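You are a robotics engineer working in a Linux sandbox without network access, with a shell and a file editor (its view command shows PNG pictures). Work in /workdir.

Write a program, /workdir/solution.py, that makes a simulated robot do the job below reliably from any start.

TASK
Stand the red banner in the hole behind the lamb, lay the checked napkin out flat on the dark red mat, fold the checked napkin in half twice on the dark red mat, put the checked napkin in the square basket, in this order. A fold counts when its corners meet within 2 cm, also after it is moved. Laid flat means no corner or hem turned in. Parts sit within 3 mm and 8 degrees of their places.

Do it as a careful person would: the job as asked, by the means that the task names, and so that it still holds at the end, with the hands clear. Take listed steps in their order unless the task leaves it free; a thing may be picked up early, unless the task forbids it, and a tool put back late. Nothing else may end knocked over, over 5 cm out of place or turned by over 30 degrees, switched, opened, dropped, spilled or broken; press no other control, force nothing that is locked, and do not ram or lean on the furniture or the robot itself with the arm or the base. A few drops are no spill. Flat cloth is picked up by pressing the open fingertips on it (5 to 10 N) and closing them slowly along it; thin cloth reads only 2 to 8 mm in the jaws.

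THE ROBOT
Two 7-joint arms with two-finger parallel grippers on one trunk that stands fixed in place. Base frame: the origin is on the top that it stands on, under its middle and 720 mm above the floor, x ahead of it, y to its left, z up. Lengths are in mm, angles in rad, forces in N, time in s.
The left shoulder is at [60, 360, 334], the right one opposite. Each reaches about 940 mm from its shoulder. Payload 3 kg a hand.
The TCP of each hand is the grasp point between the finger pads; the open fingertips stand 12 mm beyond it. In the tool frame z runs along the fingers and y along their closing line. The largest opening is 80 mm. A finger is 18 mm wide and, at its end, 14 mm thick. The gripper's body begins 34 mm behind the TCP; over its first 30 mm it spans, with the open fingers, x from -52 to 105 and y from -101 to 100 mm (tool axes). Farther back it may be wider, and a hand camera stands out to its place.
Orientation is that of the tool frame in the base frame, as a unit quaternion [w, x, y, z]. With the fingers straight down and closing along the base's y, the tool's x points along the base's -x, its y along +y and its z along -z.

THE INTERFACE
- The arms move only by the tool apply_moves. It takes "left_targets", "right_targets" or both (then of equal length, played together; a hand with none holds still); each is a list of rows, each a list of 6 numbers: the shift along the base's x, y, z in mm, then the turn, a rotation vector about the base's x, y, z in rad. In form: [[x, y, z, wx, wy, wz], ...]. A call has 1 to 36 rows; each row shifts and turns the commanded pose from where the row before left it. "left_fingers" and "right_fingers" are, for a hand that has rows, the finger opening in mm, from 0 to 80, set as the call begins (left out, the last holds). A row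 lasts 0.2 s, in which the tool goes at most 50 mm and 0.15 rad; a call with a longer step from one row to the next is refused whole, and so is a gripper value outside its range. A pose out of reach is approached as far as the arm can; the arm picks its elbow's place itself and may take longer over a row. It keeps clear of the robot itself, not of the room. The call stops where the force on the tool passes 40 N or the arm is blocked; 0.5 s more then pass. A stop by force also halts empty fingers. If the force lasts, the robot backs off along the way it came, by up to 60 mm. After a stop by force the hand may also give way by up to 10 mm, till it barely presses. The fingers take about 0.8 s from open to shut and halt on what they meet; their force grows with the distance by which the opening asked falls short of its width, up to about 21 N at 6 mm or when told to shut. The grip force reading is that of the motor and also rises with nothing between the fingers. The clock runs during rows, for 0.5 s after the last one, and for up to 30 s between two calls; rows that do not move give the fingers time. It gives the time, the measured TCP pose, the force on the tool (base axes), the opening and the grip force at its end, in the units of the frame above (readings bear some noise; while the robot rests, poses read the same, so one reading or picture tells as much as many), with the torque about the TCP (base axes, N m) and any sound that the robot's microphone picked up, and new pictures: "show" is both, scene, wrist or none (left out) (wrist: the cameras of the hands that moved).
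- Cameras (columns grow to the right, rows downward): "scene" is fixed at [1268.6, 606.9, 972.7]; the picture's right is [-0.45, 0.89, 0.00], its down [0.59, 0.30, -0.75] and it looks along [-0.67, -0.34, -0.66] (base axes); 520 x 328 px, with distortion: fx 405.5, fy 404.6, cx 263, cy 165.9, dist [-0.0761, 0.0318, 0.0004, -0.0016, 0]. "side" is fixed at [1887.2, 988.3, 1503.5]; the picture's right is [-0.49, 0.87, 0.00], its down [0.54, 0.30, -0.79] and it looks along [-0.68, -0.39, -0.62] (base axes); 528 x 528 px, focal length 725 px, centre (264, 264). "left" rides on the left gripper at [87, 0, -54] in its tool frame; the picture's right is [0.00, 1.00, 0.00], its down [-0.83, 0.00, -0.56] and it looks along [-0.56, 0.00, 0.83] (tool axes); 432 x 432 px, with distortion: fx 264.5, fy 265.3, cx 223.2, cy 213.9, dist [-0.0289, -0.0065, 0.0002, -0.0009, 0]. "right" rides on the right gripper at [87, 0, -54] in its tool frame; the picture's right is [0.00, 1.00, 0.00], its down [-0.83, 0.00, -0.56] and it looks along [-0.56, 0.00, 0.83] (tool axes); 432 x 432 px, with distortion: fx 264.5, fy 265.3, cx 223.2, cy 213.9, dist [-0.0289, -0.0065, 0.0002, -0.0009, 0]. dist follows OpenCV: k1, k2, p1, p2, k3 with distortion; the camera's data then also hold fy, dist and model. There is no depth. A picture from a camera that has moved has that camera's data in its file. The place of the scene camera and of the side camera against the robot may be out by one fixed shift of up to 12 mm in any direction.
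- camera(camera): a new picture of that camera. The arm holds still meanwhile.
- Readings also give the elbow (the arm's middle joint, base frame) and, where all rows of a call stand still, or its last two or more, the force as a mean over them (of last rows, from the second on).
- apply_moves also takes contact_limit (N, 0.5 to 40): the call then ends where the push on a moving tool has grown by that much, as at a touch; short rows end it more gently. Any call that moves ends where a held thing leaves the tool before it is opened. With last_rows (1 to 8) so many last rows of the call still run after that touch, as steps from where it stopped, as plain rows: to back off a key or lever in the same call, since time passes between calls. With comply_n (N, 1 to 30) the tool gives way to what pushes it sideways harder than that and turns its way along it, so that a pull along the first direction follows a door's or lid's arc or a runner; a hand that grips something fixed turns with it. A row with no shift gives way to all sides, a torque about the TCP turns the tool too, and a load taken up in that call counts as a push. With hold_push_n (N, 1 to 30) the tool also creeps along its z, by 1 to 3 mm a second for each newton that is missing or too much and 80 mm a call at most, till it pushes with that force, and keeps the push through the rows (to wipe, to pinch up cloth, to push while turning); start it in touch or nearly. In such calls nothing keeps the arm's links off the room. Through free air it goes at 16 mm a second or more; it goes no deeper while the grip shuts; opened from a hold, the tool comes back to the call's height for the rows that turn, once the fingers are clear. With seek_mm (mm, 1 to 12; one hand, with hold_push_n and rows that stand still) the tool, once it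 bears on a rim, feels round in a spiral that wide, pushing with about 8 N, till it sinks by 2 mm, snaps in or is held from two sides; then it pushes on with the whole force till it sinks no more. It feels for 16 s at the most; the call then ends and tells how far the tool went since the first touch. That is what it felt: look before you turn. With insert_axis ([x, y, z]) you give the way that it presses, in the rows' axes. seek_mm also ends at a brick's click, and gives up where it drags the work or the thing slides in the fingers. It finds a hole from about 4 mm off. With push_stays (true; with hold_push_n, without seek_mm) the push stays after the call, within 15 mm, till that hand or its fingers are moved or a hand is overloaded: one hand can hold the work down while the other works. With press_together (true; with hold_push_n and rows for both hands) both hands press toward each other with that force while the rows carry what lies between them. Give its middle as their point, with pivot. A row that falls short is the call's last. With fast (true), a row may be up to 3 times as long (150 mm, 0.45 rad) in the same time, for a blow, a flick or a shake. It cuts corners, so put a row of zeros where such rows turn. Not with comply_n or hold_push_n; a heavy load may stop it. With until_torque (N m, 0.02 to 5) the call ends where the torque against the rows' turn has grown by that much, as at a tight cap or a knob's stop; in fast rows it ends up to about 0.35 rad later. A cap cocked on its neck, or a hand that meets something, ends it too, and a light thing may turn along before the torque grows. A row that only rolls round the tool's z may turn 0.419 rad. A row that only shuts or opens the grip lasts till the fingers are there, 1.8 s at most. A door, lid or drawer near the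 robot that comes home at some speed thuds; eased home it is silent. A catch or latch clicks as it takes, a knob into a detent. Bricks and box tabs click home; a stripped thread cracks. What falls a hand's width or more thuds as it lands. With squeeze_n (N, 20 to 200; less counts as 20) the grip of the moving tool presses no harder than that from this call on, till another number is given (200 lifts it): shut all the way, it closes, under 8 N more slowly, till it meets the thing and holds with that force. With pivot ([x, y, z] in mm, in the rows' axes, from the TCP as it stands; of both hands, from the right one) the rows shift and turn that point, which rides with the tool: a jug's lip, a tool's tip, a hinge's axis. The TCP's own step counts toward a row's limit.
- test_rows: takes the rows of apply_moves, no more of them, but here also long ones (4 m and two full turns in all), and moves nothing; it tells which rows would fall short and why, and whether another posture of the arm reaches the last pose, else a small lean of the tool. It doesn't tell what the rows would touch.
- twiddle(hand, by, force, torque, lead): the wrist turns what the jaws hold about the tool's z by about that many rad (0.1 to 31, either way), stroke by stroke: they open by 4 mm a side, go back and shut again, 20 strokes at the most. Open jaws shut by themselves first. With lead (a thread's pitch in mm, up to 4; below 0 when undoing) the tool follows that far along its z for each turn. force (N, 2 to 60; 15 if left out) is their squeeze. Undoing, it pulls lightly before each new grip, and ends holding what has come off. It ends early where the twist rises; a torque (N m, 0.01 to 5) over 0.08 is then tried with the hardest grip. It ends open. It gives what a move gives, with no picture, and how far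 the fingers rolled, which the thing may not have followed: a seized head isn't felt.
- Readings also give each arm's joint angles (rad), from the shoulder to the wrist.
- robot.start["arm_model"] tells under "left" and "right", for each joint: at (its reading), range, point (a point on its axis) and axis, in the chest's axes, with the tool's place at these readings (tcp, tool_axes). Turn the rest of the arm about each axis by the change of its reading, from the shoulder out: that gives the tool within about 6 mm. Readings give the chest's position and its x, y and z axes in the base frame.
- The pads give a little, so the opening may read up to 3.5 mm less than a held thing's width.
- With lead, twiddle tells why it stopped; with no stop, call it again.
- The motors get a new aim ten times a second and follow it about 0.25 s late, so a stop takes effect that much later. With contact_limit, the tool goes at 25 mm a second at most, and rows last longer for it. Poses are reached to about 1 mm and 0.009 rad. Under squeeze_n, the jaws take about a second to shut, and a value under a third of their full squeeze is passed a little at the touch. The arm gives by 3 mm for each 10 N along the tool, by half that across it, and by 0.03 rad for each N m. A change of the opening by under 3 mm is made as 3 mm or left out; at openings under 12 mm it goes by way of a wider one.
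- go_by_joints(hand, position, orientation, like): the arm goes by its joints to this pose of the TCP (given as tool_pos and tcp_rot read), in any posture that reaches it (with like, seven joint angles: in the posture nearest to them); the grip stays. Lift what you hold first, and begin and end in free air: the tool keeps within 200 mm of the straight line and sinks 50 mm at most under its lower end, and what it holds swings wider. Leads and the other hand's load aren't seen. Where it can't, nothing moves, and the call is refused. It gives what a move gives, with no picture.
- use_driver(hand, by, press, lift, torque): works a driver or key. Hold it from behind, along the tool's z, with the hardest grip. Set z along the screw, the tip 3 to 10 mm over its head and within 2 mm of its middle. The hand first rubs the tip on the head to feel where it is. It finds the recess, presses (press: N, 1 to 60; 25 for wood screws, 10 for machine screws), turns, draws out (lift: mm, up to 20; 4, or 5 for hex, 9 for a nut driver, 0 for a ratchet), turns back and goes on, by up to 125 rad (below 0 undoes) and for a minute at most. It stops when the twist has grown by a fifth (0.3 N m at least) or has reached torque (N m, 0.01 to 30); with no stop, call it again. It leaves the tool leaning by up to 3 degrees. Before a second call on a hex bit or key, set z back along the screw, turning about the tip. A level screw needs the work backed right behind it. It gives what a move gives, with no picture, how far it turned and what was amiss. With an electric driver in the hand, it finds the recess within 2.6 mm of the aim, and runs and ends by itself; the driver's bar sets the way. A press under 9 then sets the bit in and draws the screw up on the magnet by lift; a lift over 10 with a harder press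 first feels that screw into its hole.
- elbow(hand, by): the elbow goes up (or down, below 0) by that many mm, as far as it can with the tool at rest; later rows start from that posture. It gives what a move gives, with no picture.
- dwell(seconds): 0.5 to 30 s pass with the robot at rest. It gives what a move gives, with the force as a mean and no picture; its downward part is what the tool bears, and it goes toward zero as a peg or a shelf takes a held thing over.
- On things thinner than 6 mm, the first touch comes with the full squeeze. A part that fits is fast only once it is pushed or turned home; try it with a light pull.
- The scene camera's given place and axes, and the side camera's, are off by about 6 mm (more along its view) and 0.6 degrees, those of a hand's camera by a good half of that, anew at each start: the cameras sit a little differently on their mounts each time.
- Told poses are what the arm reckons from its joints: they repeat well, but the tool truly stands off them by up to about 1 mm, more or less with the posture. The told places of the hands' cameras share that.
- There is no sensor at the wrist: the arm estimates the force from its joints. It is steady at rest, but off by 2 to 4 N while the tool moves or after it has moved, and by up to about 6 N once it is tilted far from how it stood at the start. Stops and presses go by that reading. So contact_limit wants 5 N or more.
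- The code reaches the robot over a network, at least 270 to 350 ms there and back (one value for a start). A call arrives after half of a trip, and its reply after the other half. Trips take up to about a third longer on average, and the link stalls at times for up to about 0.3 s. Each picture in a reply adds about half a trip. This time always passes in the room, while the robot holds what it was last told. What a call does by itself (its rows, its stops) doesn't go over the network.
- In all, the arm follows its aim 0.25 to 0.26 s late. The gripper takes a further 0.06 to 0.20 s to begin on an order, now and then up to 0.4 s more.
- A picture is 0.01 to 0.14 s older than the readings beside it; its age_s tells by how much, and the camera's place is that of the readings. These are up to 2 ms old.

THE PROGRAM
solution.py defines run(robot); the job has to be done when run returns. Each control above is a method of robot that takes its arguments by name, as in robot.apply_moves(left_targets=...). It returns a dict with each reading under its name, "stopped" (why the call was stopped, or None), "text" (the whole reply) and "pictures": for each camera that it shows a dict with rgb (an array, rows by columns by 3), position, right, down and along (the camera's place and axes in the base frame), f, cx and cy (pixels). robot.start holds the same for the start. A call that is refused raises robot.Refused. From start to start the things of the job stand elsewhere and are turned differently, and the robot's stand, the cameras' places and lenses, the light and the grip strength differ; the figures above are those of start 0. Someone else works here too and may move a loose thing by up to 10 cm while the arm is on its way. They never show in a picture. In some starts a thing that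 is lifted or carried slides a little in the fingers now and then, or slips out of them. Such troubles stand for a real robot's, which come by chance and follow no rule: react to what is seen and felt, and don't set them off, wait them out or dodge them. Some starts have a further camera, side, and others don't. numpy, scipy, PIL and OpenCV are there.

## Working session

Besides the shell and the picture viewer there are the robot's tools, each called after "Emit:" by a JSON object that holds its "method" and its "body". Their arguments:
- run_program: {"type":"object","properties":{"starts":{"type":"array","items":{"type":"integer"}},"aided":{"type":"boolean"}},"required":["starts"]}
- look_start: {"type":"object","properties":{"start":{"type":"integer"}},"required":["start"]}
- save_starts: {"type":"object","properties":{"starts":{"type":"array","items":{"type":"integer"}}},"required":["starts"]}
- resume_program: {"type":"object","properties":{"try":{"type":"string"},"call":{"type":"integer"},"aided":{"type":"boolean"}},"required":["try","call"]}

Start 0 reads:
t: 0.0
left_tool_pos: [411.4, 531.2, 253.5]
left_tcp_rot: [0.001, 0.0, 1.0, 0.0]
left_wrist_force: [0.0, 0.0, 0.0]
left_wrist_torque: [0.0, 0.0, 0.0]
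left_gripper_width: 80.0
left_finger_force: 0.1
left_joint angles: [-0.417, -0.368, -0.037, 2.679, -0.017, 0.831, -0.44]
left_elbow: [25.1, 347.9, 659.1]
right_tool_pos: [653.4, 15.3, 267.1]
right_tcp_rot: [0.001, 0.001, 1.0, 0.0]
right_wrist_force: [0.0, 0.0, 0.0]
right_wrist_torque: [0.0, 0.0, 0.0]
right_gripper_width: 80.0
right_finger_force: 0.0
right_joint angles: [0.506, 0.534, 0.073, 1.48, -0.042, 1.127, 0.588]
right_elbow: [259.9, -242.1, 564.1]
chest position: [-0.2, 0.2, 333.9]
chest axes: [[1.0, 0.0, 0.0], [0.0, 1.0, 0.0], [0.0, 0.0, 1.0]]
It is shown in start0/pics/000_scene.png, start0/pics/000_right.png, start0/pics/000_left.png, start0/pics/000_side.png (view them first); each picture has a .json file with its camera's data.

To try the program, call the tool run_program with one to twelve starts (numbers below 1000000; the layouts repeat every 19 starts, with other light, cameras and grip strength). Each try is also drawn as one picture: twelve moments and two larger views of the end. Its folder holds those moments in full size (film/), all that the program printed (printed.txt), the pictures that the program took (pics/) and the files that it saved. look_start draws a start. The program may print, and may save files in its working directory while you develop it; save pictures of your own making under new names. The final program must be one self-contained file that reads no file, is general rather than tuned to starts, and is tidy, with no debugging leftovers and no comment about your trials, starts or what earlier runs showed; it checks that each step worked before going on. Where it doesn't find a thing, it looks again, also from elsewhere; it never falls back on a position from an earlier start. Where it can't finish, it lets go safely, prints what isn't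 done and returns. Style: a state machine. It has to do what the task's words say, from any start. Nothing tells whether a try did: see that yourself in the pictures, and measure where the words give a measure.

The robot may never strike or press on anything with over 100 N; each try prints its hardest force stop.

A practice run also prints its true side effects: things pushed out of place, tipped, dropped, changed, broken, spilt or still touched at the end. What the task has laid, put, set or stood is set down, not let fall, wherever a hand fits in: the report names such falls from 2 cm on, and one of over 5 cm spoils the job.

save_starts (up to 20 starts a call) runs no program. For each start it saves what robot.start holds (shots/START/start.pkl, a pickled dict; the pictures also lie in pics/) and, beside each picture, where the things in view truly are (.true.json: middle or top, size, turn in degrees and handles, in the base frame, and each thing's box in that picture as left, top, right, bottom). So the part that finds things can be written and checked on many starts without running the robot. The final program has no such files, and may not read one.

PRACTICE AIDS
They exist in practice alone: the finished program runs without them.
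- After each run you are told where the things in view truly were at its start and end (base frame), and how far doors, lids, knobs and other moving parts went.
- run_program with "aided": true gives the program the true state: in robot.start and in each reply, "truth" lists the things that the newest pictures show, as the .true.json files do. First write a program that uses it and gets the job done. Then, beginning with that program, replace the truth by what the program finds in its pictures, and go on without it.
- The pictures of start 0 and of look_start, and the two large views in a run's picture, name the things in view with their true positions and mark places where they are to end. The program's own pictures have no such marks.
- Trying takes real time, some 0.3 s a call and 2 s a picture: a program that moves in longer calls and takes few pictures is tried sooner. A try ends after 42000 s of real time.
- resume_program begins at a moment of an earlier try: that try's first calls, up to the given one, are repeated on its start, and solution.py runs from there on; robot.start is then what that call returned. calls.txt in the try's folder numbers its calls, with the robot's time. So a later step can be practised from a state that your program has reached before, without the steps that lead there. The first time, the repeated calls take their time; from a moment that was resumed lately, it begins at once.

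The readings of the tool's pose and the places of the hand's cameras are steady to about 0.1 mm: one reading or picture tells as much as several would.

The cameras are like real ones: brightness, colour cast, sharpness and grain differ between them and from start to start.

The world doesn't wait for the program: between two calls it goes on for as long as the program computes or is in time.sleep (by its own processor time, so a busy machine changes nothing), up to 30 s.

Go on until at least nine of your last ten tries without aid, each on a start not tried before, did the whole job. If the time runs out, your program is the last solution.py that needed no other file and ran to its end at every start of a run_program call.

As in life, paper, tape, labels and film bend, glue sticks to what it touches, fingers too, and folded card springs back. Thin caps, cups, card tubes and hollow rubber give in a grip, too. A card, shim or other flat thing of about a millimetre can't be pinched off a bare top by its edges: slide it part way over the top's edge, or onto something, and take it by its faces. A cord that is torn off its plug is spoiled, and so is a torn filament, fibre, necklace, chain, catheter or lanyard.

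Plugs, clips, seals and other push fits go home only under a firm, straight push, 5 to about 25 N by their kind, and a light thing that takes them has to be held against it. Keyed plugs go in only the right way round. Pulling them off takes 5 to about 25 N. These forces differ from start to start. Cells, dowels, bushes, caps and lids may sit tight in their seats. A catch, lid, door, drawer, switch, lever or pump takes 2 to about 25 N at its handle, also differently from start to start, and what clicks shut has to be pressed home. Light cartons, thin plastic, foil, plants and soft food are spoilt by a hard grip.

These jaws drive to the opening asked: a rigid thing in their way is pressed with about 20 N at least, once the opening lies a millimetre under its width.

```bash
cd /workdir; ls -laR . | head -60; cat start0/pics/*.json; nproc; free -g; python3 -c "import cv2, numpy, scipy, sys; print(cv2.__version__, numpy.__version__, scipy.__version__, sys.version)"
```

```text
.:
total 16
drwxr-xr-x  4 agent agent 4096 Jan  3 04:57 .
drwxr-xr-x 22 root  root  4096 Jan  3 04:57 ..
drwxr-xr-x  2 agent agent 4096 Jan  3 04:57 pics
drwxr-xr-x  3 agent agent 4096 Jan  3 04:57 start0

./pics:
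total 8
drwxr-xr-x 2 agent agent 4096 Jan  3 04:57 .
drwxr-xr-x 4 agent agent 4096 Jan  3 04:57 ..

./start0:
total 12
drwxr-xr-x 3 agent agent 4096 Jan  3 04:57 .
drwxr-xr-x 4 agent agent 4096 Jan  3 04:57 ..
drwxr-xr-x 2 agent agent 4096 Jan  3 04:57 pics

./start0/pics:
total 1156
drwxr-xr-x 2 agent agent   4096 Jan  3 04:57 .
drwxr-xr-x 3 agent agent   4096 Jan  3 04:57 ..
-rw-r--r-- 1 agent agent    269 Jan  1  1970 000_left.json
-rw-r--r-- 1 agent agent 254727 Jan  1  1970 000_left.png
-rw-r--r-- 1 agent agent    270 Jan  1  1970 000_right.json
-rw-r--r-- 1 agent agent 209585 Jan  1  1970 000_right.png
-rw-r--r-- 1 agent agent    274 Jan  1  1970 000_scene.json
-rw-r--r-- 1 agent agent 256583 Jan  1  1970 000_scene.png
-rw-r--r-- 1 agent agent    196 Jan  1  1970 000_side.json
-rw-r--r-- 1 agent agent 428612 Jan  1  1970 000_side.png
{"position": [325.1, 530.5, 308.0], "right": [-0.0009, 1.0, 0.0012], "down": [0.8269, 0.0, 0.5623], "along": [0.5623, 0.0015, -0.8269], "f": 264.5, "cx": 223.2, "cy": 213.9, "fy": 265.3, "dist": [-0.0289, -0.0065, 0.0002, -0.0009, 0], "model": "radial", "age_s": 0.093}{"position": [567.3, 14.7, 320.8], "right": [0.001, 1.0, 0.0015], "down": [0.8268, -0.0016, 0.5625], "along": [0.5625, 0.0007, -0.8268], "f": 264.5, "cx": 223.2, "cy": 213.9, "fy": 265.3, "dist": [-0.0289, -0.0065, 0.0002, -0.0009, 0], "model": "radial", "age_s": 0.104}{"position": [1268.6, 606.9, 972.7], "right": [-0.4523, 0.8919, 0.0], "down": [0.5853, 0.2968, -0.7545], "along": [-0.673, -0.3413, -0.6562], "f": 405.5, "cx": 263.0, "cy": 165.9, "fy": 404.6, "dist": [-0.0761, 0.0318, 0.0004, -0.0016, 0], "model": "radial", "age_s": 0.095}{"position": [1887.2, 988.3, 1503.5], "right": [-0.4915, 0.8709, 0.0], "down": [0.5395, 0.3044, -0.785], "along": [-0.6837, -0.3858, -0.6194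], "f": 725.3, "cx": 264.0, "cy": 264.0, "age_s": 0.089}2
               total        used        free      shared  buff/cache   available
Mem:               3           0           3           0           0           3
Swap:              0           0           0
4.12.0 2.3.5 1.16.1 3.13.15 (main, Aug  5 2026, 12:25:43) [GCC 15.3.0]
```

View /workdir/start0/pics/000_scene.png

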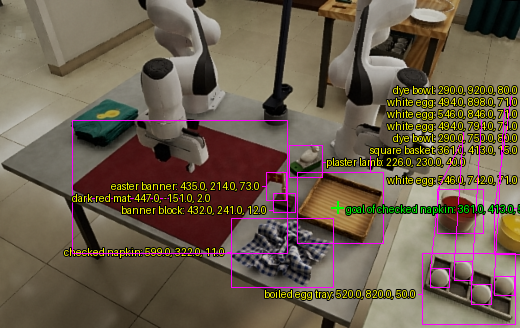

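View /workdir/start0/pics/000_right.png

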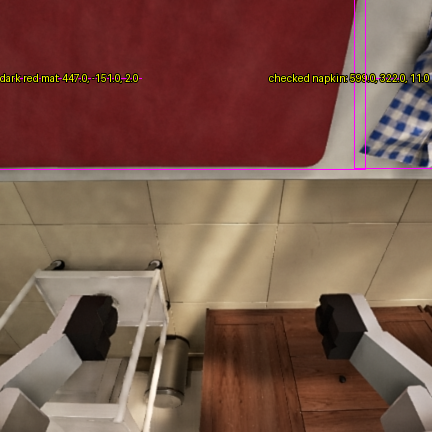

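View /workdir/start0/pics/000_left.png

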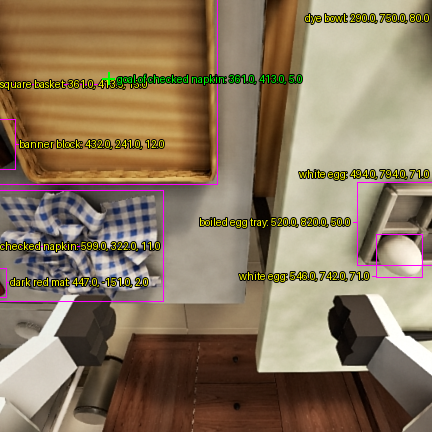

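View /workdir/start0/pics/000_side.png

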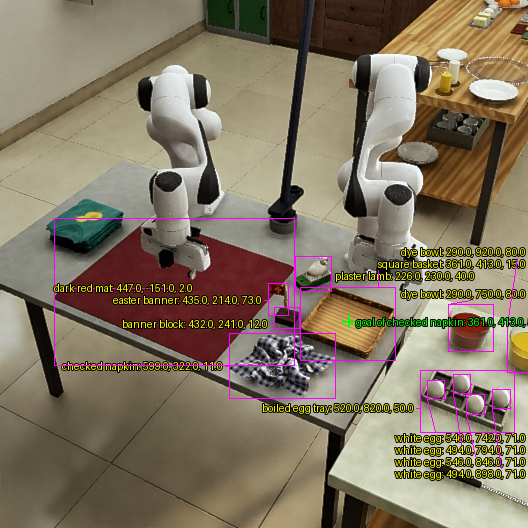

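Emit:
{"method": "save_starts", "body": {"starts": [0,1,2,3,4,5,6,7,8,9,10,11,12,13,14,15,16,17,18]}}

```text
shots/0: start.pkl, pics/000_scene.true.json, pics/000_right.true.json, pics/000_left.true.json, pics/000_side.true.json
shots/1: start.pkl, pics/000_scene.true.json, pics/000_right.true.json, pics/000_left.true.json, pics/000_side.true.json
shots/2: start.pkl, pics/000_scene.true.json, pics/000_right.true.json, pics/000_left.true.json, pics/000_side.true.json
shots/3: start.pkl, pics/000_scene.true.json, pics/000_right.true.json, pics/000_left.true.json, pics/000_side.true.json
shots/4: start.pkl, pics/000_scene.true.json, pics/000_right.true.json, pics/000_left.true.json, pics/000_side.true.json
shots/5: start.pkl, pics/000_scene.true.json, pics/000_right.true.json, pics/000_left.true.json, pics/000_side.true.json
shots/6: start.pkl, pics/000_scene.true.json, pics/000_right.true.json, pics/000_left.true.json, pics/000_side.true.json
shots/7: start.pkl, pics/000_scene.true.json, pics/000_right.true.json, pics/000_left.true.json, pics/000_side.true.json
shots/8: start.pkl, pics/000_scene.true.json, pics/000_right.true.json, pics/000_left.true.json, pics/000_side.true.json
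shots/9: start.pkl, pics/000_scene.true.json, pics/000_right.true.json, pics/000_left.true.json, pics/000_side.true.json
shots/10: start.pkl, pics/000_scene.true.json, pics/000_right.true.json, pics/000_left.true.json, pics/000_side.true.json
shots/11: start.pkl, pics/000_scene.true.json, pics/000_right.true.json, pics/000_left.true.json, pics/000_side.true.json
shots/12: start.pkl, pics/000_scene.true.json, pics/000_right.true.json, pics/000_left.true.json, pics/000_side.true.json
shots/13: start.pkl, pics/000_scene.true.json, pics/000_right.true.json, pics/000_left.true.json, pics/000_side.true.json
shots/14: start.pkl, pics/000_scene.true.json, pics/000_right.true.json, pics/000_left.true.json, pics/000_side.true.json
shots/15: start.pkl, pics/000_scene.true.json, pics/000_right.true.json, pics/000_left.true.json, pics/000_side.true.json
shots/16: start.pkl, pics/000_scene.true.json, pics/000_right.true.json, pics/000_left.true.json, pics/000_side.true.json
shots/17: start.pkl, pics/000_scene.true.json, pics/000_right.true.json, pics/000_left.true.json, pics/000_side.true.json
shots/18: start.pkl, pics/000_scene.true.json, pics/000_right.true.json, pics/000_left.true.json, pics/000_side.true.json
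```

```bash
cd /workdir; ls shots/0 shots/0/pics; cat shots/0/pics/000_scene.true.json; echo; python3 -c "
import pickle
d=pickle.load(open('shots/0/start.pkl','rb'))
for k,v in d.items():
    if k=='pictures':
        for c,p in v.items():
            print(c,{a:(b if a!='rgb' else b.shape) for a,b in p.items()})
    else: print(k,v)
"
```

```text
shots/0:
pics
start.pkl

shots/0/pics:
000_left.json
000_left.png
000_left.true.json
000_right.json
000_right.png
000_right.true.json
000_scene.json
000_scene.png
000_scene.true.json
000_side.json
000_side.png
000_side.true.json
{"time_s": 0.0, "things": [{"name": "plaster lamb", "centre": [226.0, 230.0, 40.0], "size": [120.0, 56.0, 80.0], "yaw": 152.0, "tilt": 0, "foot_top_z": [0.0, 80.0], "box": [289, 145, 322, 177]}, {"name": "easter banner", "centre": [435.0, 214.0, 73.0], "size": [60.0, 13.0, 137.0], "yaw": -84.0, "tilt": 4, "foot_top_z": [3.0, 143.0], "box": [266, 172, 286, 200]}, {"name": "checked napkin", "centre": [599.0, 322.0, 11.0], "corners": [[504.0, 440.0, 1.0], [507.0, 224.0, 1.0], [690.0, 192.0, 1.0], [683.0, 427.0, 1.0]], "top_z": 45.0, "own_corners": [[504.0, 440.0, 1.0], [507.0, 224.0, 1.0], [690.0, 192.0, 1.0], [683.0, 427.0, 1.0]], "lies_open": 0.48, "box": [231, 218, 333, 287]}, {"name": "dark red mat", "top": [447.0, -151.0, 4.0], "size": [600.0, 520.0], "yaw": -90.0}, {"name": "square basket", "top": [361.0, 413.0, 5.0], "size": [206.0, 206.0], "yaw": -90.0}, {"name": "square basket", "centre": [361.0, 413.0, 15.0], "size": [220.0, 220.0, 30.0], "yaw": -90.0, "tilt": 0, "foot_top_z": [0.0, 30.0], "box": [297, 172, 383, 243]}, {"name": "white egg", "centre": [546.0, 742.0, 71.0], "size": [44.0, 44.0, 56.0], "yaw": 0.0, "tilt": 0, "foot_top_z": [43.0, 99.0], "box": [430, 268, 449, 287]}, {"name": "dye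 bowl", "centre": [290.0, 750.0, 80.0], "size": [120.0, 114.0, 80.0], "yaw": 0.0, "tilt": 0, "foot_top_z": [40.0, 120.0], "box": [437, 189, 483, 233]}, {"name": "white egg", "centre": [494.0, 794.0, 71.0], "size": [44.0, 44.0, 56.0], "yaw": 0.0, "tilt": 0, "foot_top_z": [43.0, 99.0], "box": [454, 261, 472, 280]}, {"name": "boiled egg tray", "centre": [520.0, 820.0, 50.0], "size": [217.0, 113.0, 19.0], "yaw": 90.0, "tilt": 0, "foot_top_z": [40.0, 59.0], "box": [422, 253, 515, 324]}, {"name": "dark red mat", "centre": [447.0, -151.0, 2.0], "size": [600.0, 520.0, 4.0], "yaw": -90.0, "tilt": 0, "foot_top_z": [0.0, 4.0], "box": [72, 120, 287, 253]}, {"name": "banner block", "centre": [432.0, 241.0, 12.0], "size": [60.0, 50.0, 24.0], "yaw": -84.0, "tilt": 0, "foot_top_z": [0.0, 24.0], "box": [273, 193, 295, 212]}, {"name": "white egg", "centre": [546.0, 846.0, 71.0], "size": [44.0, 44.0, 56.0], "yaw": 0.0, "tilt": 0, "foot_top_z": [43.0, 99.0], "box": [471, 284, 491, 304]}, {"name": "white egg", "centre": [494.0, 898.0, 71.0], "size": [44.0, 44.0, 56.0], "yaw": 0.0, "tilt": 0, "foot_top_z": [43.0, 99.0], "box": [494, 276, 514, 295]}, {"name": "dye bowl", "centre": [290.0, 920.0, 80.0], "size": [120.0, 114.0, 80.0], "yaw": 0.0, "tilt": 0, "foot_top_z": [40.0, 120.0], "box": [494, 208, 528, 254]}]}
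stopped None
text t: 0.0
left_tool_pos: [411.4, 531.2, 253.5]
left_tcp_rot: [0.001, 0.0, 1.0, 0.0]
left_wrist_force: [0.0, 0.0, 0.0]
left_wrist_torque: [0.0, 0.0, 0.0]
left_gripper_width: 80.0
left_finger_force: 0.1
left_joint angles: [-0.417, -0.368, -0.037, 2.679, -0.017, 0.831, -0.44]
left_elbow: [25.1, 347.9, 659.1]
right_tool_pos: [653.4, 15.3, 267.1]
right_tcp_rot: [0.001, 0.001, 1.0, 0.0]
right_wrist_force: [0.0, 0.0, 0.0]
right_wrist_torque: [0.0, 0.0, 0.0]
right_gripper_width: 80.0
right_finger_force: 0.0
right_joint angles: [0.506, 0.534, 0.073, 1.48, -0.042, 1.127, 0.588]
right_elbow: [259.9, -242.1, 564.1]
chest position: [-0.2, 0.2, 333.9]
chest axes: [[1.0, 0.0, 0.0], [0.0, 1.0, 0.0], [0.0, 0.0, 1.0]]
t 0.0
left_tool_pos [411.4, 531.2, 253.5]
left_tcp_rot [0.001, 0.0, 1.0, 0.0]
left_wrist_force [0.0, 0.0, 0.0]
left_wrist_torque [0.0, 0.0, 0.0]
left_gripper_width 80.0
left_finger_force 0.1
left_joint angles [-0.417, -0.368, -0.037, 2.679, -0.017, 0.831, -0.44]
left_elbow [25.1, 347.9, 659.1]
right_tool_pos [653.4, 15.3, 267.1]
right_tcp_rot [0.001, 0.001, 1.0, 0.0]
right_wrist_force [0.0, 0.0, 0.0]
right_wrist_torque [0.0, 0.0, 0.0]
right_gripper_width 80.0
right_finger_force 0.0
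right_joint angles [0.506, 0.534, 0.073, 1.48, -0.042, 1.127, 0.588]
right_elbow [259.9, -242.1, 564.1]
chest position [-0.2, 0.2, 333.9]
chest axes [[1.0, 0.0, 0.0], [0.0, 1.0, 0.0], [0.0, 0.0, 1.0]]
scene {'position': array([1268.6,  606.9,  972.7]), 'right': array([-0.4523,  0.8919,  0.    ]), 'down': array([ 0.5853,  0.2968, -0.7545]), 'along': array([-0.673 , -0.3413, -0.6562]), 'f': 405.5, 'cx': 263.0, 'cy': 165.9, 'fy': 404.6, 'dist': array([-0.0761,  0.0318,  0.0004, -0.0016,  0.    ]), 'model': 'radial', 'age_s': 0.095, 'rgb': (328, 520, 3)}
right {'position': array([567.3,  14.7, 320.8]), 'right': array([0.001 , 1.    , 0.0015]), 'down': array([ 0.8268, -0.0016,  0.5625]), 'along': array([ 5.625e-01,  7.000e-04, -8.268e-01]), 'f': 264.5, 'cx': 223.2, 'cy': 213.9, 'fy': 265.3, 'dist': array([-0.0289, -0.0065,  0.0002, -0.0009,  0.    ]), 'model': 'radial', 'age_s': 0.104, 'rgb': (432, 432, 3)}
left {'position': array([325.1, 530.5, 308. ]), 'right': array([-9.0e-04,  1.0e+00,  1.2e-03]), 'down': array([0.8269, 0.    , 0.5623]), 'along': array([ 0.5623,  0.0015, -0.8269]), 'f': 264.5, 'cx': 223.2, 'cy': 213.9, 'fy': 265.3, 'dist': array([-0.0289, -0.0065,  0.0002, -0.0009,  0.    ]), 'model': 'radial', 'age_s': 0.093, 'rgb': (432, 432, 3)}
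side {'position': array([1887.2,  988.3, 1503.5]), 'right': array([-0.4915,  0.8709,  0.    ]), 'down': array([ 0.5395,  0.3044, -0.785 ]), 'along': array([-0.6837, -0.3858, -0.6194]), 'f': 725.3, 'cx': 264.0, 'cy': 264.0, 'age_s': 0.089, 'rgb': (528, 528, 3)}
arm_model {'left': {'at': [-0.41766, -0.36809, -0.03683, 2.67838, -0.01728, 0.83008, -0.44035], 'range': [[-2.86234, 2.86234], [-1.72788, 1.72788], [-2.86234, 2.86234], [0.10472, 3.03687], [-2.86234, 2.86234], [-0.57596, 3.12414], [-3.64774, 2.07694]], 'point': [[60.0, 360.0, 0.0], [60.0, 360.0, 0.0], [-43.9, 313.9, 294.9], [25.1, 347.8, 324.5], [331.5, 493.7, 126.7], [331.5, 493.7, 126.7], [411.2, 531.2, 19.8]], 'axis': [[0.0, 0.0, -1.0], [-0.4056, 0.914, 0.0], [0.3289, 0.146, -0.933], [-0.4367, 0.8995, -0.0132], [-0.6684, -0.3146, 0.674], [-0.4262, 0.9046, -0.0005], [-0.0012, -0.0001, 1.0]], 'slides': [False, False, False, False, False, False, False], 'tcp': [411.3, 531.2, -80.2], 'tool_axes': [[-1.0, 0.0, -0.0012], [-0.0001, 1.0, 0.0001], [0.0012, 0.0001, -1.0]]}, 'right': {'at': [0.50649, 0.53442, 0.07295, 1.48056, -0.04154, 1.12731, 0.5887], 'range': [[-2.86234, 2.86234], [-1.72788, 1.72788], [-2.86234, 2.86234], [0.10472, 3.03687], [-2.86234, 2.86234], [-0.57596, 3.12414], [-3.64774, 2.07694]], 'point': [[60.0, -360.0, 0.0], [60.0, -360.0, 0.0], [200.7, -281.9, 272.0], [259.7, -242.3, 230.1], [579.9, -33.4, 140.1], [579.9, -33.4, 140.1], [653.3, 15.4, 33.2]], 'axis': [[0.0, 0.0, 1.0], [-0.4852, 0.8744, 0.0], [0.4453, 0.2471, 0.8606], [-0.5388, 0.8416, 0.0371], [0.7524, 0.5005, -0.4283], [-0.554, 0.8325, -0.0003], [0.001, 0.0003, -1.0]], 'slides': [False, False, False, False, False, False, False], 'tcp': [653.4, 15.4, -66.8], 'tool_axes': [[-1.0, 0.0015, -0.001], [0.0015, 1.0, 0.0003], [0.001, 0.0003, -1.0]]}}
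```

```bash
cd /workdir; mkdir -p dev tmp; cat > dev/summ.py <<'E'
import pickle,json,glob,sys
import numpy as np
for s in map(int,sys.argv[1:]):
    d=pickle.load(open(f'shots/{s}/start.pkl','rb'))
    th={}
    for f in glob.glob(f'shots/{s}/pics/*.true.json'):
        for t in json.load(open(f))['things']:
            if 'top' in t: continue
            th[t['name']]=t
    print('==',s,d['left_tool_pos'],d['right_tool_pos'],d['chest position'],list(d['pictures']),d['pictures']['scene']['position'],d['pictures']['scene']['rgb'].shape,d['pictures']['left']['rgb'].shape,d['pictures']['left']['f'], d['arm_model']['left']['point'][0])
    for n in ['plaster lamb','easter banner','banner block','dark red mat','square basket','checked napkin']:
        t=th.get(n)
        if t: print('   ',n,{k:v for k,v in t.items() if k not in('name','box','corners')})
    print('    others',[ (n,t['centre']) for n,t in th.items() if n not in ['plaster lamb','easter banner','banner block','dark red mat','square basket','checked napkin']])
E
python3 dev/summ.py $(seq 0 18)
python3 -c "
import pickle,numpy as np,cv2
ims=[]
for s in range(19):
    d=pickle.load(open(f'shots/{s}/start.pkl','rb'))
    im=cv2.resize(d['pictures']['scene']['rgb'],(650,410),interpolation=cv2.INTER_CUBIC)[...,::-1].copy()
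    cv2.putText(im,str(s),(5,25),0,1,(0,255,255),2)
    ims.append(im)
ims.append(ims[0]*0);ims.append(ims[0]*0)
cv2.imwrite('tmp/a.png',np.vstack([np.hstack(ims[i:i+3]) for i in (0,3,6)]))
cv2.imwrite('tmp/b.png',np.vstack([np.hstack(ims[i:i+3]) for i in (9,12,15,18)]))
"
```

```text
== 0 [411.4, 531.2, 253.5] [653.4, 15.3, 267.1] [-0.2, 0.2, 333.9] ['scene', 'right', 'left', 'side'] [1268.6  606.9  972.7] (328, 520, 3) (432, 432, 3) 264.5 [60.0, 360.0, 0.0]
    plaster lamb {'centre': [226.0, 230.0, 40.0], 'size': [120.0, 56.0, 80.0], 'yaw': 152.0, 'tilt': 0, 'foot_top_z': [0.0, 80.0]}
    easter banner {'centre': [435.0, 214.0, 73.0], 'size': [60.0, 13.0, 137.0], 'yaw': -84.0, 'tilt': 4, 'foot_top_z': [3.0, 143.0]}
    banner block {'centre': [432.0, 241.0, 12.0], 'size': [60.0, 50.0, 24.0], 'yaw': -84.0, 'tilt': 0, 'foot_top_z': [0.0, 24.0]}
    dark red mat {'centre': [447.0, -151.0, 2.0], 'size': [600.0, 520.0, 4.0], 'yaw': -90.0, 'tilt': 0, 'foot_top_z': [0.0, 4.0]}
    square basket {'centre': [361.0, 413.0, 15.0], 'size': [220.0, 220.0, 30.0], 'yaw': -90.0, 'tilt': 0, 'foot_top_z': [0.0, 30.0]}
    checked napkin {'centre': [599.0, 322.0, 11.0], 'top_z': 45.0, 'own_corners': [[504.0, 440.0, 1.0], [507.0, 224.0, 1.0], [690.0, 192.0, 1.0], [683.0, 427.0, 1.0]], 'lies_open': 0.48}
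    others [('white egg', [494.0, 898.0, 71.0]), ('dye bowl', [290.0, 920.0, 80.0]), ('boiled egg tray', [520.0, 820.0, 50.0])]
== 1 [430.0, 475.4, 362.9] [649.2, -44.7, 270.5] [-0.0, 0.0, 334.0] ['scene', 'right', 'left', 'side'] [1018.3  378.2  848.6] (328, 520, 3) (432, 432, 3) 264.5 [60.0, 360.0, 0.0]
    plaster lamb {'centre': [292.0, 217.0, 40.0], 'size': [120.0, 56.0, 80.0], 'yaw': 162.0, 'tilt': 0, 'foot_top_z': [0.0, 80.0]}
    easter banner {'centre': [437.0, 200.0, 73.0], 'size': [60.0, 13.0, 137.0], 'yaw': -83.0, 'tilt': 4, 'foot_top_z': [3.0, 143.0]}
    banner block {'centre': [433.0, 227.0, 12.0], 'size': [60.0, 50.0, 24.0], 'yaw': -83.0, 'tilt': 0, 'foot_top_z': [0.0, 24.0]}
    dark red mat {'centre': [414.0, -150.0, 2.0], 'size': [600.0, 520.0, 4.0], 'yaw': -90.0, 'tilt': 0, 'foot_top_z': [0.0, 4.0]}
    square basket {'centre': [361.0, 413.0, 15.0], 'size': [220.0, 220.0, 30.0], 'yaw': -90.0, 'tilt': 0, 'foot_top_z': [0.0, 30.0]}
    checked napkin {'centre': [599.0, 322.0, 11.0], 'top_z': 45.0, 'own_corners': [[504.0, 440.0, 1.0], [507.0, 224.0, 1.0], [690.0, 192.0, 1.0], [683.0, 427.0, 1.0]], 'lies_open': 0.48}
    others [('white egg', [494.0, 794.0, 71.0]), ('dye bowl', [290.0, 750.0, 80.0])]
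== 2 [433.7, 529.4, 363.2] [545.6, 20.8, 357.7] [0.1, 0.1, 334.1] ['scene', 'right', 'left', 'side'] [1093.9  422.9  752.3] (328, 520, 3) (432, 432, 3) 264.5 [60.0, 360.0, 0.0]
    plaster lamb {'centre': [277.0, 204.0, 40.0], 'size': [120.0, 56.0, 80.0], 'yaw': -178.0, 'tilt': 0, 'foot_top_z': [0.0, 80.0]}
    easter banner {'centre': [411.0, 214.0, 73.0], 'size': [60.0, 13.0, 137.0], 'yaw': -78.0, 'tilt': 4, 'foot_top_z': [3.0, 143.0]}
    banner block {'centre': [406.0, 241.0, 12.0], 'size': [60.0, 50.0, 24.0], 'yaw': -78.0, 'tilt': 0, 'foot_top_z': [0.0, 24.0]}
    dark red mat {'centre': [414.0, -145.0, 2.0], 'size': [600.0, 520.0, 4.0], 'yaw': -89.0, 'tilt': 0, 'foot_top_z': [0.0, 4.0]}
    square basket {'centre': [361.0, 413.0, 15.0], 'size': [220.0, 220.0, 30.0], 'yaw': -90.0, 'tilt': 0, 'foot_top_z': [0.0, 30.0]}
    checked napkin {'centre': [599.0, 322.0, 11.0], 'top_z': 45.0, 'own_corners': [[504.0, 440.0, 1.0], [507.0, 224.0, 1.0], [690.0, 192.0, 1.0], [683.0, 427.0, 1.0]], 'lies_open': 0.48}
    others [('white egg', [546.0, 846.0, 71.0]), ('dye bowl', [290.0, 750.0, 80.0]), ('boiled egg tray', [520.0, 820.0, 50.0])]
== 3 [449.1, 499.6, 356.7] [555.9, 65.0, 300.1] [-0.0, 0.0, 334.0] ['scene', 'right', 'left', 'side'] [ 672.5 -708.3  767.9] (328, 520, 3) (432, 432, 3) 264.5 [60.0, 360.0, 0.0]
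    plaster lamb {'centre': [225.0, 224.0, 40.0], 'size': [120.0, 56.0, 80.0], 'yaw': 161.0, 'tilt': 0, 'foot_top_z': [0.0, 80.0]}
    easter banner {'centre': [430.0, 217.0, 73.0], 'size': [60.0, 13.0, 137.0], 'yaw': -98.0, 'tilt': 4, 'foot_top_z': [3.0, 143.0]}
    banner block {'centre': [433.0, 244.0, 12.0], 'size': [60.0, 50.0, 24.0], 'yaw': -98.0, 'tilt': 0, 'foot_top_z': [0.0, 24.0]}
    dark red mat {'centre': [419.0, -157.0, 2.0], 'size': [600.0, 520.0, 4.0], 'yaw': -89.0, 'tilt': 0, 'foot_top_z': [0.0, 4.0]}
    square basket {'centre': [361.0, 413.0, 15.0], 'size': [220.0, 220.0, 30.0], 'yaw': -90.0, 'tilt': 0, 'foot_top_z': [0.0, 30.0]}
    checked napkin {'centre': [599.0, 322.0, 11.0], 'top_z': 45.0, 'own_corners': [[504.0, 440.0, 1.0], [507.0, 224.0, 1.0], [690.0, 192.0, 1.0], [683.0, 427.0, 1.0]], 'lies_open': 0.48}
    others [('white egg', [494.0, 794.0, 71.0]), ('dye bowl', [290.0, 750.0, 80.0])]
== 4 [431.4, 515.4, 338.0] [557.5, -37.2, 285.6] [-0.0, -0.1, 334.1] ['scene', 'right', 'left', 'side'] [1053.   682.7 1140.3] (328, 520, 3) (432, 432, 3) 264.5 [60.0, 360.0, 0.0]
    plaster lamb {'centre': [275.0, 246.0, 40.0], 'size': [120.0, 56.0, 80.0], 'yaw': 169.0, 'tilt': 0, 'foot_top_z': [0.0, 80.0]}
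    easter banner {'centre': [432.0, 209.0, 73.0], 'size': [60.0, 13.0, 137.0], 'yaw': -103.0, 'tilt': 4, 'foot_top_z': [3.0, 143.0]}
    banner block {'centre': [438.0, 236.0, 12.0], 'size': [60.0, 50.0, 24.0], 'yaw': -103.0, 'tilt': 0, 'foot_top_z': [0.0, 24.0]}
    dark red mat {'centre': [438.0, -153.0, 2.0], 'size': [600.0, 520.0, 4.0], 'yaw': -91.0, 'tilt': 0, 'foot_top_z': [0.0, 4.0]}
    square basket {'centre': [361.0, 413.0, 15.0], 'size': [220.0, 220.0, 30.0], 'yaw': -90.0, 'tilt': 0, 'foot_top_z': [0.0, 30.0]}
    checked napkin {'centre': [599.0, 322.0, 11.0], 'top_z': 45.0, 'own_corners': [[504.0, 440.0, 1.0], [507.0, 224.0, 1.0], [690.0, 192.0, 1.0], [683.0, 427.0, 1.0]], 'lies_open': 0.48}
    others [('white egg', [546.0, 846.0, 71.0]), ('dye bowl', [290.0, 750.0, 80.0]), ('boiled egg tray', [520.0, 820.0, 50.0])]
== 5 [465.6, 444.8, 325.6] [548.0, 23.2, 345.9] [0.1, -0.1, 334.1] ['scene', 'right', 'left', 'side'] [ 49.4 786.8 760.2] (328, 520, 3) (432, 432, 3) 264.5 [60.0, 360.0, 0.0]
    plaster lamb {'centre': [269.0, 225.0, 40.0], 'size': [120.0, 56.0, 80.0], 'yaw': 163.0, 'tilt': 0, 'foot_top_z': [0.0, 80.0]}
    easter banner {'centre': [439.0, 226.0, 73.0], 'size': [60.0, 13.0, 137.0], 'yaw': -88.0, 'tilt': 4, 'foot_top_z': [3.0, 143.0]}
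    banner block {'centre': [438.0, 254.0, 12.0], 'size': [60.0, 50.0, 24.0], 'yaw': -88.0, 'tilt': 0, 'foot_top_z': [0.0, 24.0]}
    dark red mat {'centre': [398.0, -149.0, 2.0], 'size': [600.0, 520.0, 4.0], 'yaw': -90.0, 'tilt': 0, 'foot_top_z': [0.0, 4.0]}
    square basket {'centre': [361.0, 413.0, 15.0], 'size': [220.0, 220.0, 30.0], 'yaw': -90.0, 'tilt': 0, 'foot_top_z': [0.0, 30.0]}
    checked napkin {'centre': [599.0, 322.0, 11.0], 'top_z': 45.0, 'own_corners': [[504.0, 440.0, 1.0], [507.0, 224.0, 1.0], [690.0, 192.0, 1.0], [683.0, 427.0, 1.0]], 'lies_open': 0.48}
    others [('white egg', [494.0, 794.0, 71.0]), ('dye bowl', [290.0, 750.0, 80.0])]
== 6 [68.5, 780.1, 363.4] [484.1, 37.0, 292.1] [-0.1, -0.0, 333.9] ['scene', 'right', 'left', 'side'] [ 998.8 -436.9 1246.8] (328, 520, 3) (432, 432, 3) 264.5 [60.0, 360.0, 0.0]
    plaster lamb {'centre': [268.0, 437.0, 40.0], 'size': [120.0, 56.0, 80.0], 'yaw': 177.0, 'tilt': 0, 'foot_top_z': [0.0, 80.0]}
    easter banner {'centre': [476.0, 413.0, 73.0], 'size': [60.0, 13.0, 137.0], 'yaw': -57.0, 'tilt': 4, 'foot_top_z': [3.0, 143.0]}
    dark red mat {'centre': [394.0, 46.0, 2.0], 'size': [600.0, 520.0, 4.0], 'yaw': -91.0, 'tilt': 0, 'foot_top_z': [0.0, 4.0]}
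    checked napkin {'centre': [599.0, 522.0, 11.0], 'top_z': 45.0, 'own_corners': [[504.0, 640.0, 1.0], [507.0, 424.0, 1.0], [690.0, 392.0, 1.0], [683.0, 627.0, 1.0]], 'lies_open': 0.48}
    others [('dye bowl', [290.0, 950.0, 80.0])]
== 7 [456.8, 492.8, 346.4] [563.5, 0.9, 287.6] [-0.1, -0.1, 333.8] ['scene', 'right', 'left', 'side'] [ 659.8 -757.4  715.5] (328, 520, 3) (432, 432, 3) 264.5 [60.0, 360.0, 0.0]
    plaster lamb {'centre': [273.0, 198.0, 40.0], 'size': [120.0, 56.0, 80.0], 'yaw': 173.0, 'tilt': 0, 'foot_top_z': [0.0, 80.0]}
    easter banner {'centre': [403.0, 216.0, 73.0], 'size': [60.0, 13.0, 137.0], 'yaw': -95.0, 'tilt': 4, 'foot_top_z': [3.0, 143.0]}
    banner block {'centre': [405.0, 243.0, 12.0], 'size': [60.0, 50.0, 24.0], 'yaw': -95.0, 'tilt': 0, 'foot_top_z': [0.0, 24.0]}
    dark red mat {'centre': [402.0, -154.0, 2.0], 'size': [600.0, 520.0, 4.0], 'yaw': -90.0, 'tilt': 0, 'foot_top_z': [0.0, 4.0]}
    square basket {'centre': [361.0, 413.0, 15.0], 'size': [220.0, 220.0, 30.0], 'yaw': -90.0, 'tilt': 0, 'foot_top_z': [0.0, 30.0]}
    checked napkin {'centre': [599.0, 322.0, 11.0], 'top_z': 45.0, 'own_corners': [[504.0, 440.0, 1.0], [507.0, 224.0, 1.0], [690.0, 192.0, 1.0], [683.0, 427.0, 1.0]], 'lies_open': 0.48}
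    others [('white egg', [494.0, 794.0, 71.0]), ('dye bowl', [290.0, 750.0, 80.0]), ('boiled egg tray', [520.0, 820.0, 50.0])]
== 8 [428.8, 470.5, 363.1] [586.3, -36.0, 305.3] [-0.1, 0.0, 334.1] ['scene', 'right', 'left', 'side'] [1042.9  545.5  701.1] (328, 520, 3) (432, 432, 3) 264.5 [60.0, 360.0, 0.0]
    plaster lamb {'centre': [288.0, 199.0, 40.0], 'size': [120.0, 56.0, 80.0], 'yaw': 172.0, 'tilt': 0, 'foot_top_z': [0.0, 80.0]}
    easter banner {'centre': [464.0, 207.0, 73.0], 'size': [60.0, 13.0, 137.0], 'yaw': -57.0, 'tilt': 4, 'foot_top_z': [3.0, 143.0]}
    banner block {'centre': [449.0, 230.0, 12.0], 'size': [60.0, 50.0, 24.0], 'yaw': -57.0, 'tilt': 0, 'foot_top_z': [0.0, 24.0]}
    dark red mat {'centre': [413.0, -155.0, 2.0], 'size': [600.0, 520.0, 4.0], 'yaw': -89.0, 'tilt': 0, 'foot_top_z': [0.0, 4.0]}
    square basket {'centre': [361.0, 413.0, 15.0], 'size': [220.0, 220.0, 30.0], 'yaw': -90.0, 'tilt': 0, 'foot_top_z': [0.0, 30.0]}
    checked napkin {'centre': [599.0, 322.0, 11.0], 'top_z': 45.0, 'own_corners': [[504.0, 440.0, 1.0], [507.0, 224.0, 1.0], [690.0, 192.0, 1.0], [683.0, 427.0, 1.0]], 'lies_open': 0.48}
    others [('white egg', [494.0, 794.0, 71.0]), ('dye bowl', [290.0, 750.0, 80.0])]
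== 9 [69.0, 779.7, 259.2] [556.0, 66.1, 323.4] [0.0, -0.2, 334.0] ['scene', 'right', 'left', 'side'] [ 802.2 1019.8  760.7] (328, 520, 3) (432, 432, 3) 264.5 [60.0, 360.0, 0.0]
    plaster lamb {'centre': [278.0, 445.0, 40.0], 'size': [120.0, 56.0, 80.0], 'yaw': 171.0, 'tilt': 0, 'foot_top_z': [0.0, 80.0]}
    easter banner {'centre': [438.0, 410.0, 73.0], 'size': [60.0, 13.0, 137.0], 'yaw': -93.0, 'tilt': 4, 'foot_top_z': [3.0, 143.0]}
    dark red mat {'centre': [394.0, 48.0, 2.0], 'size': [600.0, 520.0, 4.0], 'yaw': -92.0, 'tilt': 0, 'foot_top_z': [0.0, 4.0]}
    square basket {'centre': [361.0, 613.0, 15.0], 'size': [220.0, 220.0, 30.0], 'yaw': -90.0, 'tilt': 0, 'foot_top_z': [0.0, 30.0]}
    checked napkin {'centre': [599.0, 522.0, 11.0], 'top_z': 45.0, 'own_corners': [[504.0, 640.0, 1.0], [507.0, 424.0, 1.0], [690.0, 392.0, 1.0], [683.0, 627.0, 1.0]], 'lies_open': 0.48}
    others [('dye bowl', [290.0, 1120.0, 80.0])]
== 10 [493.0, 456.4, 277.1] [622.1, 58.3, 283.7] [0.0, -0.0, 333.9] ['scene', 'right', 'left', 'side'] [ 582.5 -702.5  821.3] (328, 520, 3) (432, 432, 3) 264.5 [60.0, 360.0, 0.0]
    plaster lamb {'centre': [241.0, 214.0, 40.0], 'size': [120.0, 56.0, 80.0], 'yaw': 162.0, 'tilt': 0, 'foot_top_z': [0.0, 80.0]}
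    easter banner {'centre': [447.0, 212.0, 73.0], 'size': [60.0, 13.0, 137.0], 'yaw': -98.0, 'tilt': 4, 'foot_top_z': [3.0, 143.0]}
    banner block {'centre': [451.0, 239.0, 12.0], 'size': [60.0, 50.0, 24.0], 'yaw': -98.0, 'tilt': 0, 'foot_top_z': [0.0, 24.0]}
    dark red mat {'centre': [405.0, -152.0, 2.0], 'size': [600.0, 520.0, 4.0], 'yaw': -91.0, 'tilt': 0, 'foot_top_z': [0.0, 4.0]}
    square basket {'centre': [361.0, 413.0, 15.0], 'size': [220.0, 220.0, 30.0], 'yaw': -90.0, 'tilt': 0, 'foot_top_z': [0.0, 30.0]}
    checked napkin {'centre': [599.0, 322.0, 11.0], 'top_z': 45.0, 'own_corners': [[504.0, 440.0, 1.0], [507.0, 224.0, 1.0], [690.0, 192.0, 1.0], [683.0, 427.0, 1.0]], 'lies_open': 0.48}
    others [('white egg', [546.0, 742.0, 71.0]), ('dye bowl', [290.0, 750.0, 80.0]), ('boiled egg tray', [520.0, 820.0, 50.0])]
== 11 [458.6, 497.4, 271.6] [516.0, -14.3, 297.7] [-0.1, -0.1, 334.1] ['scene', 'right', 'left', 'side'] [ 167.3 -824.6  652.9] (328, 520, 3) (432, 432, 3) 264.5 [60.0, 360.0, 0.0]
    plaster lamb {'centre': [214.0, 226.0, 40.0], 'size': [120.0, 56.0, 80.0], 'yaw': 154.0, 'tilt': 0, 'foot_top_z': [0.0, 80.0]}
    easter banner {'centre': [355.0, 222.0, 73.0], 'size': [60.0, 13.0, 137.0], 'yaw': -94.0, 'tilt': 4, 'foot_top_z': [3.0, 143.0]}
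    banner block {'centre': [357.0, 249.0, 12.0], 'size': [60.0, 50.0, 24.0], 'yaw': -94.0, 'tilt': 0, 'foot_top_z': [0.0, 24.0]}
    dark red mat {'centre': [414.0, -150.0, 2.0], 'size': [600.0, 520.0, 4.0], 'yaw': -90.0, 'tilt': 0, 'foot_top_z': [0.0, 4.0]}
    square basket {'centre': [361.0, 413.0, 15.0], 'size': [220.0, 220.0, 30.0], 'yaw': -90.0, 'tilt': 0, 'foot_top_z': [0.0, 30.0]}
    checked napkin {'centre': [599.0, 322.0, 11.0], 'top_z': 45.0, 'own_corners': [[504.0, 440.0, 1.0], [507.0, 224.0, 1.0], [690.0, 192.0, 1.0], [683.0, 427.0, 1.0]], 'lies_open': 0.48}
    others [('white egg', [546.0, 846.0, 71.0]), ('dye bowl', [290.0, 750.0, 80.0]), ('boiled egg tray', [520.0, 820.0, 50.0])]
== 12 [412.8, 440.7, 281.8] [622.5, -32.0, 282.0] [-0.0, -0.0, 333.9] ['scene', 'right', 'left', 'side'] [894.6 537.6 856.7] (328, 520, 3) (432, 432, 3) 264.5 [60.0, 360.0, 0.0]
    plaster lamb {'centre': [257.0, 237.0, 40.0], 'size': [120.0, 56.0, 80.0], 'yaw': 166.0, 'tilt': 0, 'foot_top_z': [0.0, 80.0]}
    easter banner {'centre': [459.0, 201.0, 73.0], 'size': [60.0, 13.0, 137.0], 'yaw': -88.0, 'tilt': 4, 'foot_top_z': [3.0, 143.0]}
    banner block {'centre': [457.0, 228.0, 12.0], 'size': [60.0, 50.0, 24.0], 'yaw': -87.0, 'tilt': 0, 'foot_top_z': [0.0, 24.0]}
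    dark red mat {'centre': [417.0, -155.0, 2.0], 'size': [600.0, 520.0, 4.0], 'yaw': -90.0, 'tilt': 0, 'foot_top_z': [0.0, 4.0]}
    square basket {'centre': [361.0, 413.0, 15.0], 'size': [220.0, 220.0, 30.0], 'yaw': -90.0, 'tilt': 0, 'foot_top_z': [0.0, 30.0]}
    checked napkin {'centre': [599.0, 322.0, 11.0], 'top_z': 45.0, 'own_corners': [[504.0, 440.0, 1.0], [507.0, 224.0, 1.0], [690.0, 192.0, 1.0], [683.0, 427.0, 1.0]], 'lies_open': 0.48}
    others [('white egg', [494.0, 794.0, 71.0]), ('dye bowl', [290.0, 750.0, 80.0])]
== 13 [475.5, 444.4, 289.5] [686.1, -53.5, 327.4] [0.0, -0.1, 333.9] ['scene', 'right', 'left', 'side'] [1086.8  311.4  816.4] (328, 520, 3) (432, 432, 3) 264.5 [60.0, 360.0, 0.0]
    plaster lamb {'centre': [285.0, 226.0, 40.0], 'size': [120.0, 56.0, 80.0], 'yaw': -171.0, 'tilt': 0, 'foot_top_z': [0.0, 80.0]}
    easter banner {'centre': [445.0, 206.0, 73.0], 'size': [60.0, 13.0, 137.0], 'yaw': -69.0, 'tilt': 4, 'foot_top_z': [3.0, 143.0]}
    banner block {'centre': [435.0, 232.0, 12.0], 'size': [60.0, 50.0, 24.0], 'yaw': -69.0, 'tilt': 0, 'foot_top_z': [0.0, 24.0]}
    dark red mat {'centre': [447.0, -157.0, 2.0], 'size': [600.0, 520.0, 4.0], 'yaw': -90.0, 'tilt': 0, 'foot_top_z': [0.0, 4.0]}
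    square basket {'centre': [361.0, 413.0, 15.0], 'size': [220.0, 220.0, 30.0], 'yaw': -90.0, 'tilt': 0, 'foot_top_z': [0.0, 30.0]}
    checked napkin {'centre': [599.0, 322.0, 11.0], 'top_z': 45.0, 'own_corners': [[504.0, 440.0, 1.0], [507.0, 224.0, 1.0], [690.0, 192.0, 1.0], [683.0, 427.0, 1.0]], 'lies_open': 0.48}
    others [('white egg', [494.0, 794.0, 71.0]), ('dye bowl', [290.0, 750.0, 80.0]), ('boiled egg tray', [520.0, 820.0, 50.0])]
== 14 [425.8, 508.4, 362.9] [570.9, 41.6, 336.7] [-0.0, -0.0, 333.9] ['scene', 'right', 'left', 'side'] [ 997.8  691.  1168. ] (328, 520, 3) (432, 432, 3) 264.5 [60.0, 360.0, 0.0]
    plaster lamb {'centre': [251.0, 217.0, 40.0], 'size': [120.0, 56.0, 80.0], 'yaw': -159.0, 'tilt': 0, 'foot_top_z': [0.0, 80.0]}
    easter banner {'centre': [406.0, 202.0, 73.0], 'size': [60.0, 13.0, 137.0], 'yaw': -100.0, 'tilt': 4, 'foot_top_z': [3.0, 143.0]}
    banner block {'centre': [411.0, 229.0, 12.0], 'size': [60.0, 50.0, 24.0], 'yaw': -100.0, 'tilt': 0, 'foot_top_z': [0.0, 24.0]}
    dark red mat {'centre': [420.0, -154.0, 2.0], 'size': [600.0, 520.0, 4.0], 'yaw': -91.0, 'tilt': 0, 'foot_top_z': [0.0, 4.0]}
    square basket {'centre': [361.0, 413.0, 15.0], 'size': [220.0, 220.0, 30.0], 'yaw': -90.0, 'tilt': 0, 'foot_top_z': [0.0, 30.0]}
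    checked napkin {'centre': [599.0, 322.0, 11.0], 'top_z': 45.0, 'own_corners': [[504.0, 440.0, 1.0], [507.0, 224.0, 1.0], [690.0, 192.0, 1.0], [683.0, 427.0, 1.0]], 'lies_open': 0.48}
    others [('white egg', [494.0, 794.0, 71.0]), ('dye bowl', [290.0, 750.0, 80.0])]
== 15 [429.7, 436.4, 270.2] [600.8, -10.5, 299.8] [-0.0, -0.0, 334.2] ['scene', 'right', 'left', 'side'] [1554.2   27.8  821.4] (328, 520, 3) (432, 432, 3) 264.5 [60.0, 360.0, 0.0]
    plaster lamb {'centre': [286.0, 211.0, 40.0], 'size': [120.0, 56.0, 80.0], 'yaw': -159.0, 'tilt': 0, 'foot_top_z': [0.0, 80.0]}
    easter banner {'centre': [460.0, 209.0, 73.0], 'size': [60.0, 13.0, 137.0], 'yaw': -105.0, 'tilt': 4, 'foot_top_z': [3.0, 143.0]}
    banner block {'centre': [467.0, 235.0, 12.0], 'size': [60.0, 50.0, 24.0], 'yaw': -105.0, 'tilt': 0, 'foot_top_z': [0.0, 24.0]}
    dark red mat {'centre': [432.0, -155.0, 2.0], 'size': [600.0, 520.0, 4.0], 'yaw': -90.0, 'tilt': 0, 'foot_top_z': [0.0, 4.0]}
    square basket {'centre': [361.0, 413.0, 15.0], 'size': [220.0, 220.0, 30.0], 'yaw': -90.0, 'tilt': 0, 'foot_top_z': [0.0, 30.0]}
    checked napkin {'centre': [599.0, 322.0, 11.0], 'top_z': 45.0, 'own_corners': [[504.0, 440.0, 1.0], [507.0, 224.0, 1.0], [690.0, 192.0, 1.0], [683.0, 427.0, 1.0]], 'lies_open': 0.48}
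    others [('white egg', [494.0, 794.0, 71.0]), ('dye bowl', [290.0, 750.0, 80.0])]
== 16 [462.1, 487.6, 324.6] [563.6, 77.2, 344.9] [-0.2, -0.2, 334.1] ['scene', 'right', 'left', 'side'] [ 709.3 -991.3  982.2] (328, 520, 3) (432, 432, 3) 264.5 [60.0, 360.0, 0.0]
    plaster lamb {'centre': [229.0, 228.0, 40.0], 'size': [120.0, 56.0, 80.0], 'yaw': -163.0, 'tilt': 0, 'foot_top_z': [0.0, 80.0]}
    easter banner {'centre': [341.0, 224.0, 73.0], 'size': [60.0, 13.0, 137.0], 'yaw': -95.0, 'tilt': 4, 'foot_top_z': [3.0, 143.0]}
    banner block {'centre': [343.0, 251.0, 12.0], 'size': [60.0, 50.0, 24.0], 'yaw': -95.0, 'tilt': 0, 'foot_top_z': [0.0, 24.0]}
    dark red mat {'centre': [404.0, -149.0, 2.0], 'size': [600.0, 520.0, 4.0], 'yaw': -91.0, 'tilt': 0, 'foot_top_z': [0.0, 4.0]}
    square basket {'centre': [361.0, 413.0, 15.0], 'size': [220.0, 220.0, 30.0], 'yaw': -90.0, 'tilt': 0, 'foot_top_z': [0.0, 30.0]}
    checked napkin {'centre': [599.0, 322.0, 11.0], 'top_z': 45.0, 'own_corners': [[504.0, 440.0, 1.0], [507.0, 224.0, 1.0], [690.0, 192.0, 1.0], [683.0, 427.0, 1.0]], 'lies_open': 0.48}
    others [('white egg', [546.0, 846.0, 71.0]), ('dye bowl', [290.0, 750.0, 80.0]), ('boiled egg tray', [520.0, 820.0, 50.0])]
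== 17 [454.6, 486.4, 363.5] [541.8, -16.2, 303.9] [-0.2, 0.0, 333.9] ['scene', 'right', 'left', 'side'] [792.  622.3 865.9] (328, 520, 3) (432, 432, 3) 264.5 [60.0, 360.0, 0.0]
    plaster lamb {'centre': [267.0, 217.0, 40.0], 'size': [120.0, 56.0, 80.0], 'yaw': -179.0, 'tilt': 0, 'foot_top_z': [0.0, 80.0]}
    easter banner {'centre': [392.0, 206.0, 73.0], 'size': [60.0, 13.0, 137.0], 'yaw': -73.0, 'tilt': 4, 'foot_top_z': [3.0, 143.0]}
    banner block {'centre': [383.0, 232.0, 12.0], 'size': [60.0, 50.0, 24.0], 'yaw': -73.0, 'tilt': 0, 'foot_top_z': [0.0, 24.0]}
    dark red mat {'centre': [424.0, -152.0, 2.0], 'size': [600.0, 520.0, 4.0], 'yaw': -92.0, 'tilt': 0, 'foot_top_z': [0.0, 4.0]}
    square basket {'centre': [361.0, 413.0, 15.0], 'size': [220.0, 220.0, 30.0], 'yaw': -90.0, 'tilt': 0, 'foot_top_z': [0.0, 30.0]}
    checked napkin {'centre': [599.0, 322.0, 11.0], 'top_z': 45.0, 'own_corners': [[504.0, 440.0, 1.0], [507.0, 224.0, 1.0], [690.0, 192.0, 1.0], [683.0, 427.0, 1.0]], 'lies_open': 0.48}
    others [('white egg', [494.0, 794.0, 71.0]), ('dye bowl', [290.0, 750.0, 80.0])]
== 18 [423.1, 504.2, 295.5] [485.7, 6.6, 323.0] [0.1, 0.0, 333.9] ['scene', 'right', 'left', 'side'] [1279.6  601.2  989.3] (328, 520, 3) (432, 432, 3) 264.5 [60.0, 360.0, 0.0]
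    plaster lamb {'centre': [271.0, 226.0, 40.0], 'size': [120.0, 56.0, 80.0], 'yaw': 153.0, 'tilt': 0, 'foot_top_z': [0.0, 80.0]}
    easter banner {'centre': [408.0, 218.0, 73.0], 'size': [60.0, 13.0, 137.0], 'yaw': -81.0, 'tilt': 4, 'foot_top_z': [3.0, 143.0]}
    banner block {'centre': [404.0, 245.0, 12.0], 'size': [60.0, 50.0, 24.0], 'yaw': -81.0, 'tilt': 0, 'foot_top_z': [0.0, 24.0]}
    dark red mat {'centre': [406.0, -148.0, 2.0], 'size': [600.0, 520.0, 4.0], 'yaw': -91.0, 'tilt': 0, 'foot_top_z': [0.0, 4.0]}
    square basket {'centre': [361.0, 413.0, 15.0], 'size': [220.0, 220.0, 30.0], 'yaw': -90.0, 'tilt': 0, 'foot_top_z': [0.0, 30.0]}
    checked napkin {'centre': [599.0, 322.0, 11.0], 'top_z': 45.0, 'own_corners': [[504.0, 440.0, 1.0], [507.0, 224.0, 1.0], [690.0, 192.0, 1.0], [683.0, 427.0, 1.0]], 'lies_open': 0.48}
    others [('white egg', [546.0, 846.0, 71.0]), ('dye bowl', [290.0, 750.0, 80.0]), ('boiled egg tray', [520.0, 820.0, 50.0])]
```

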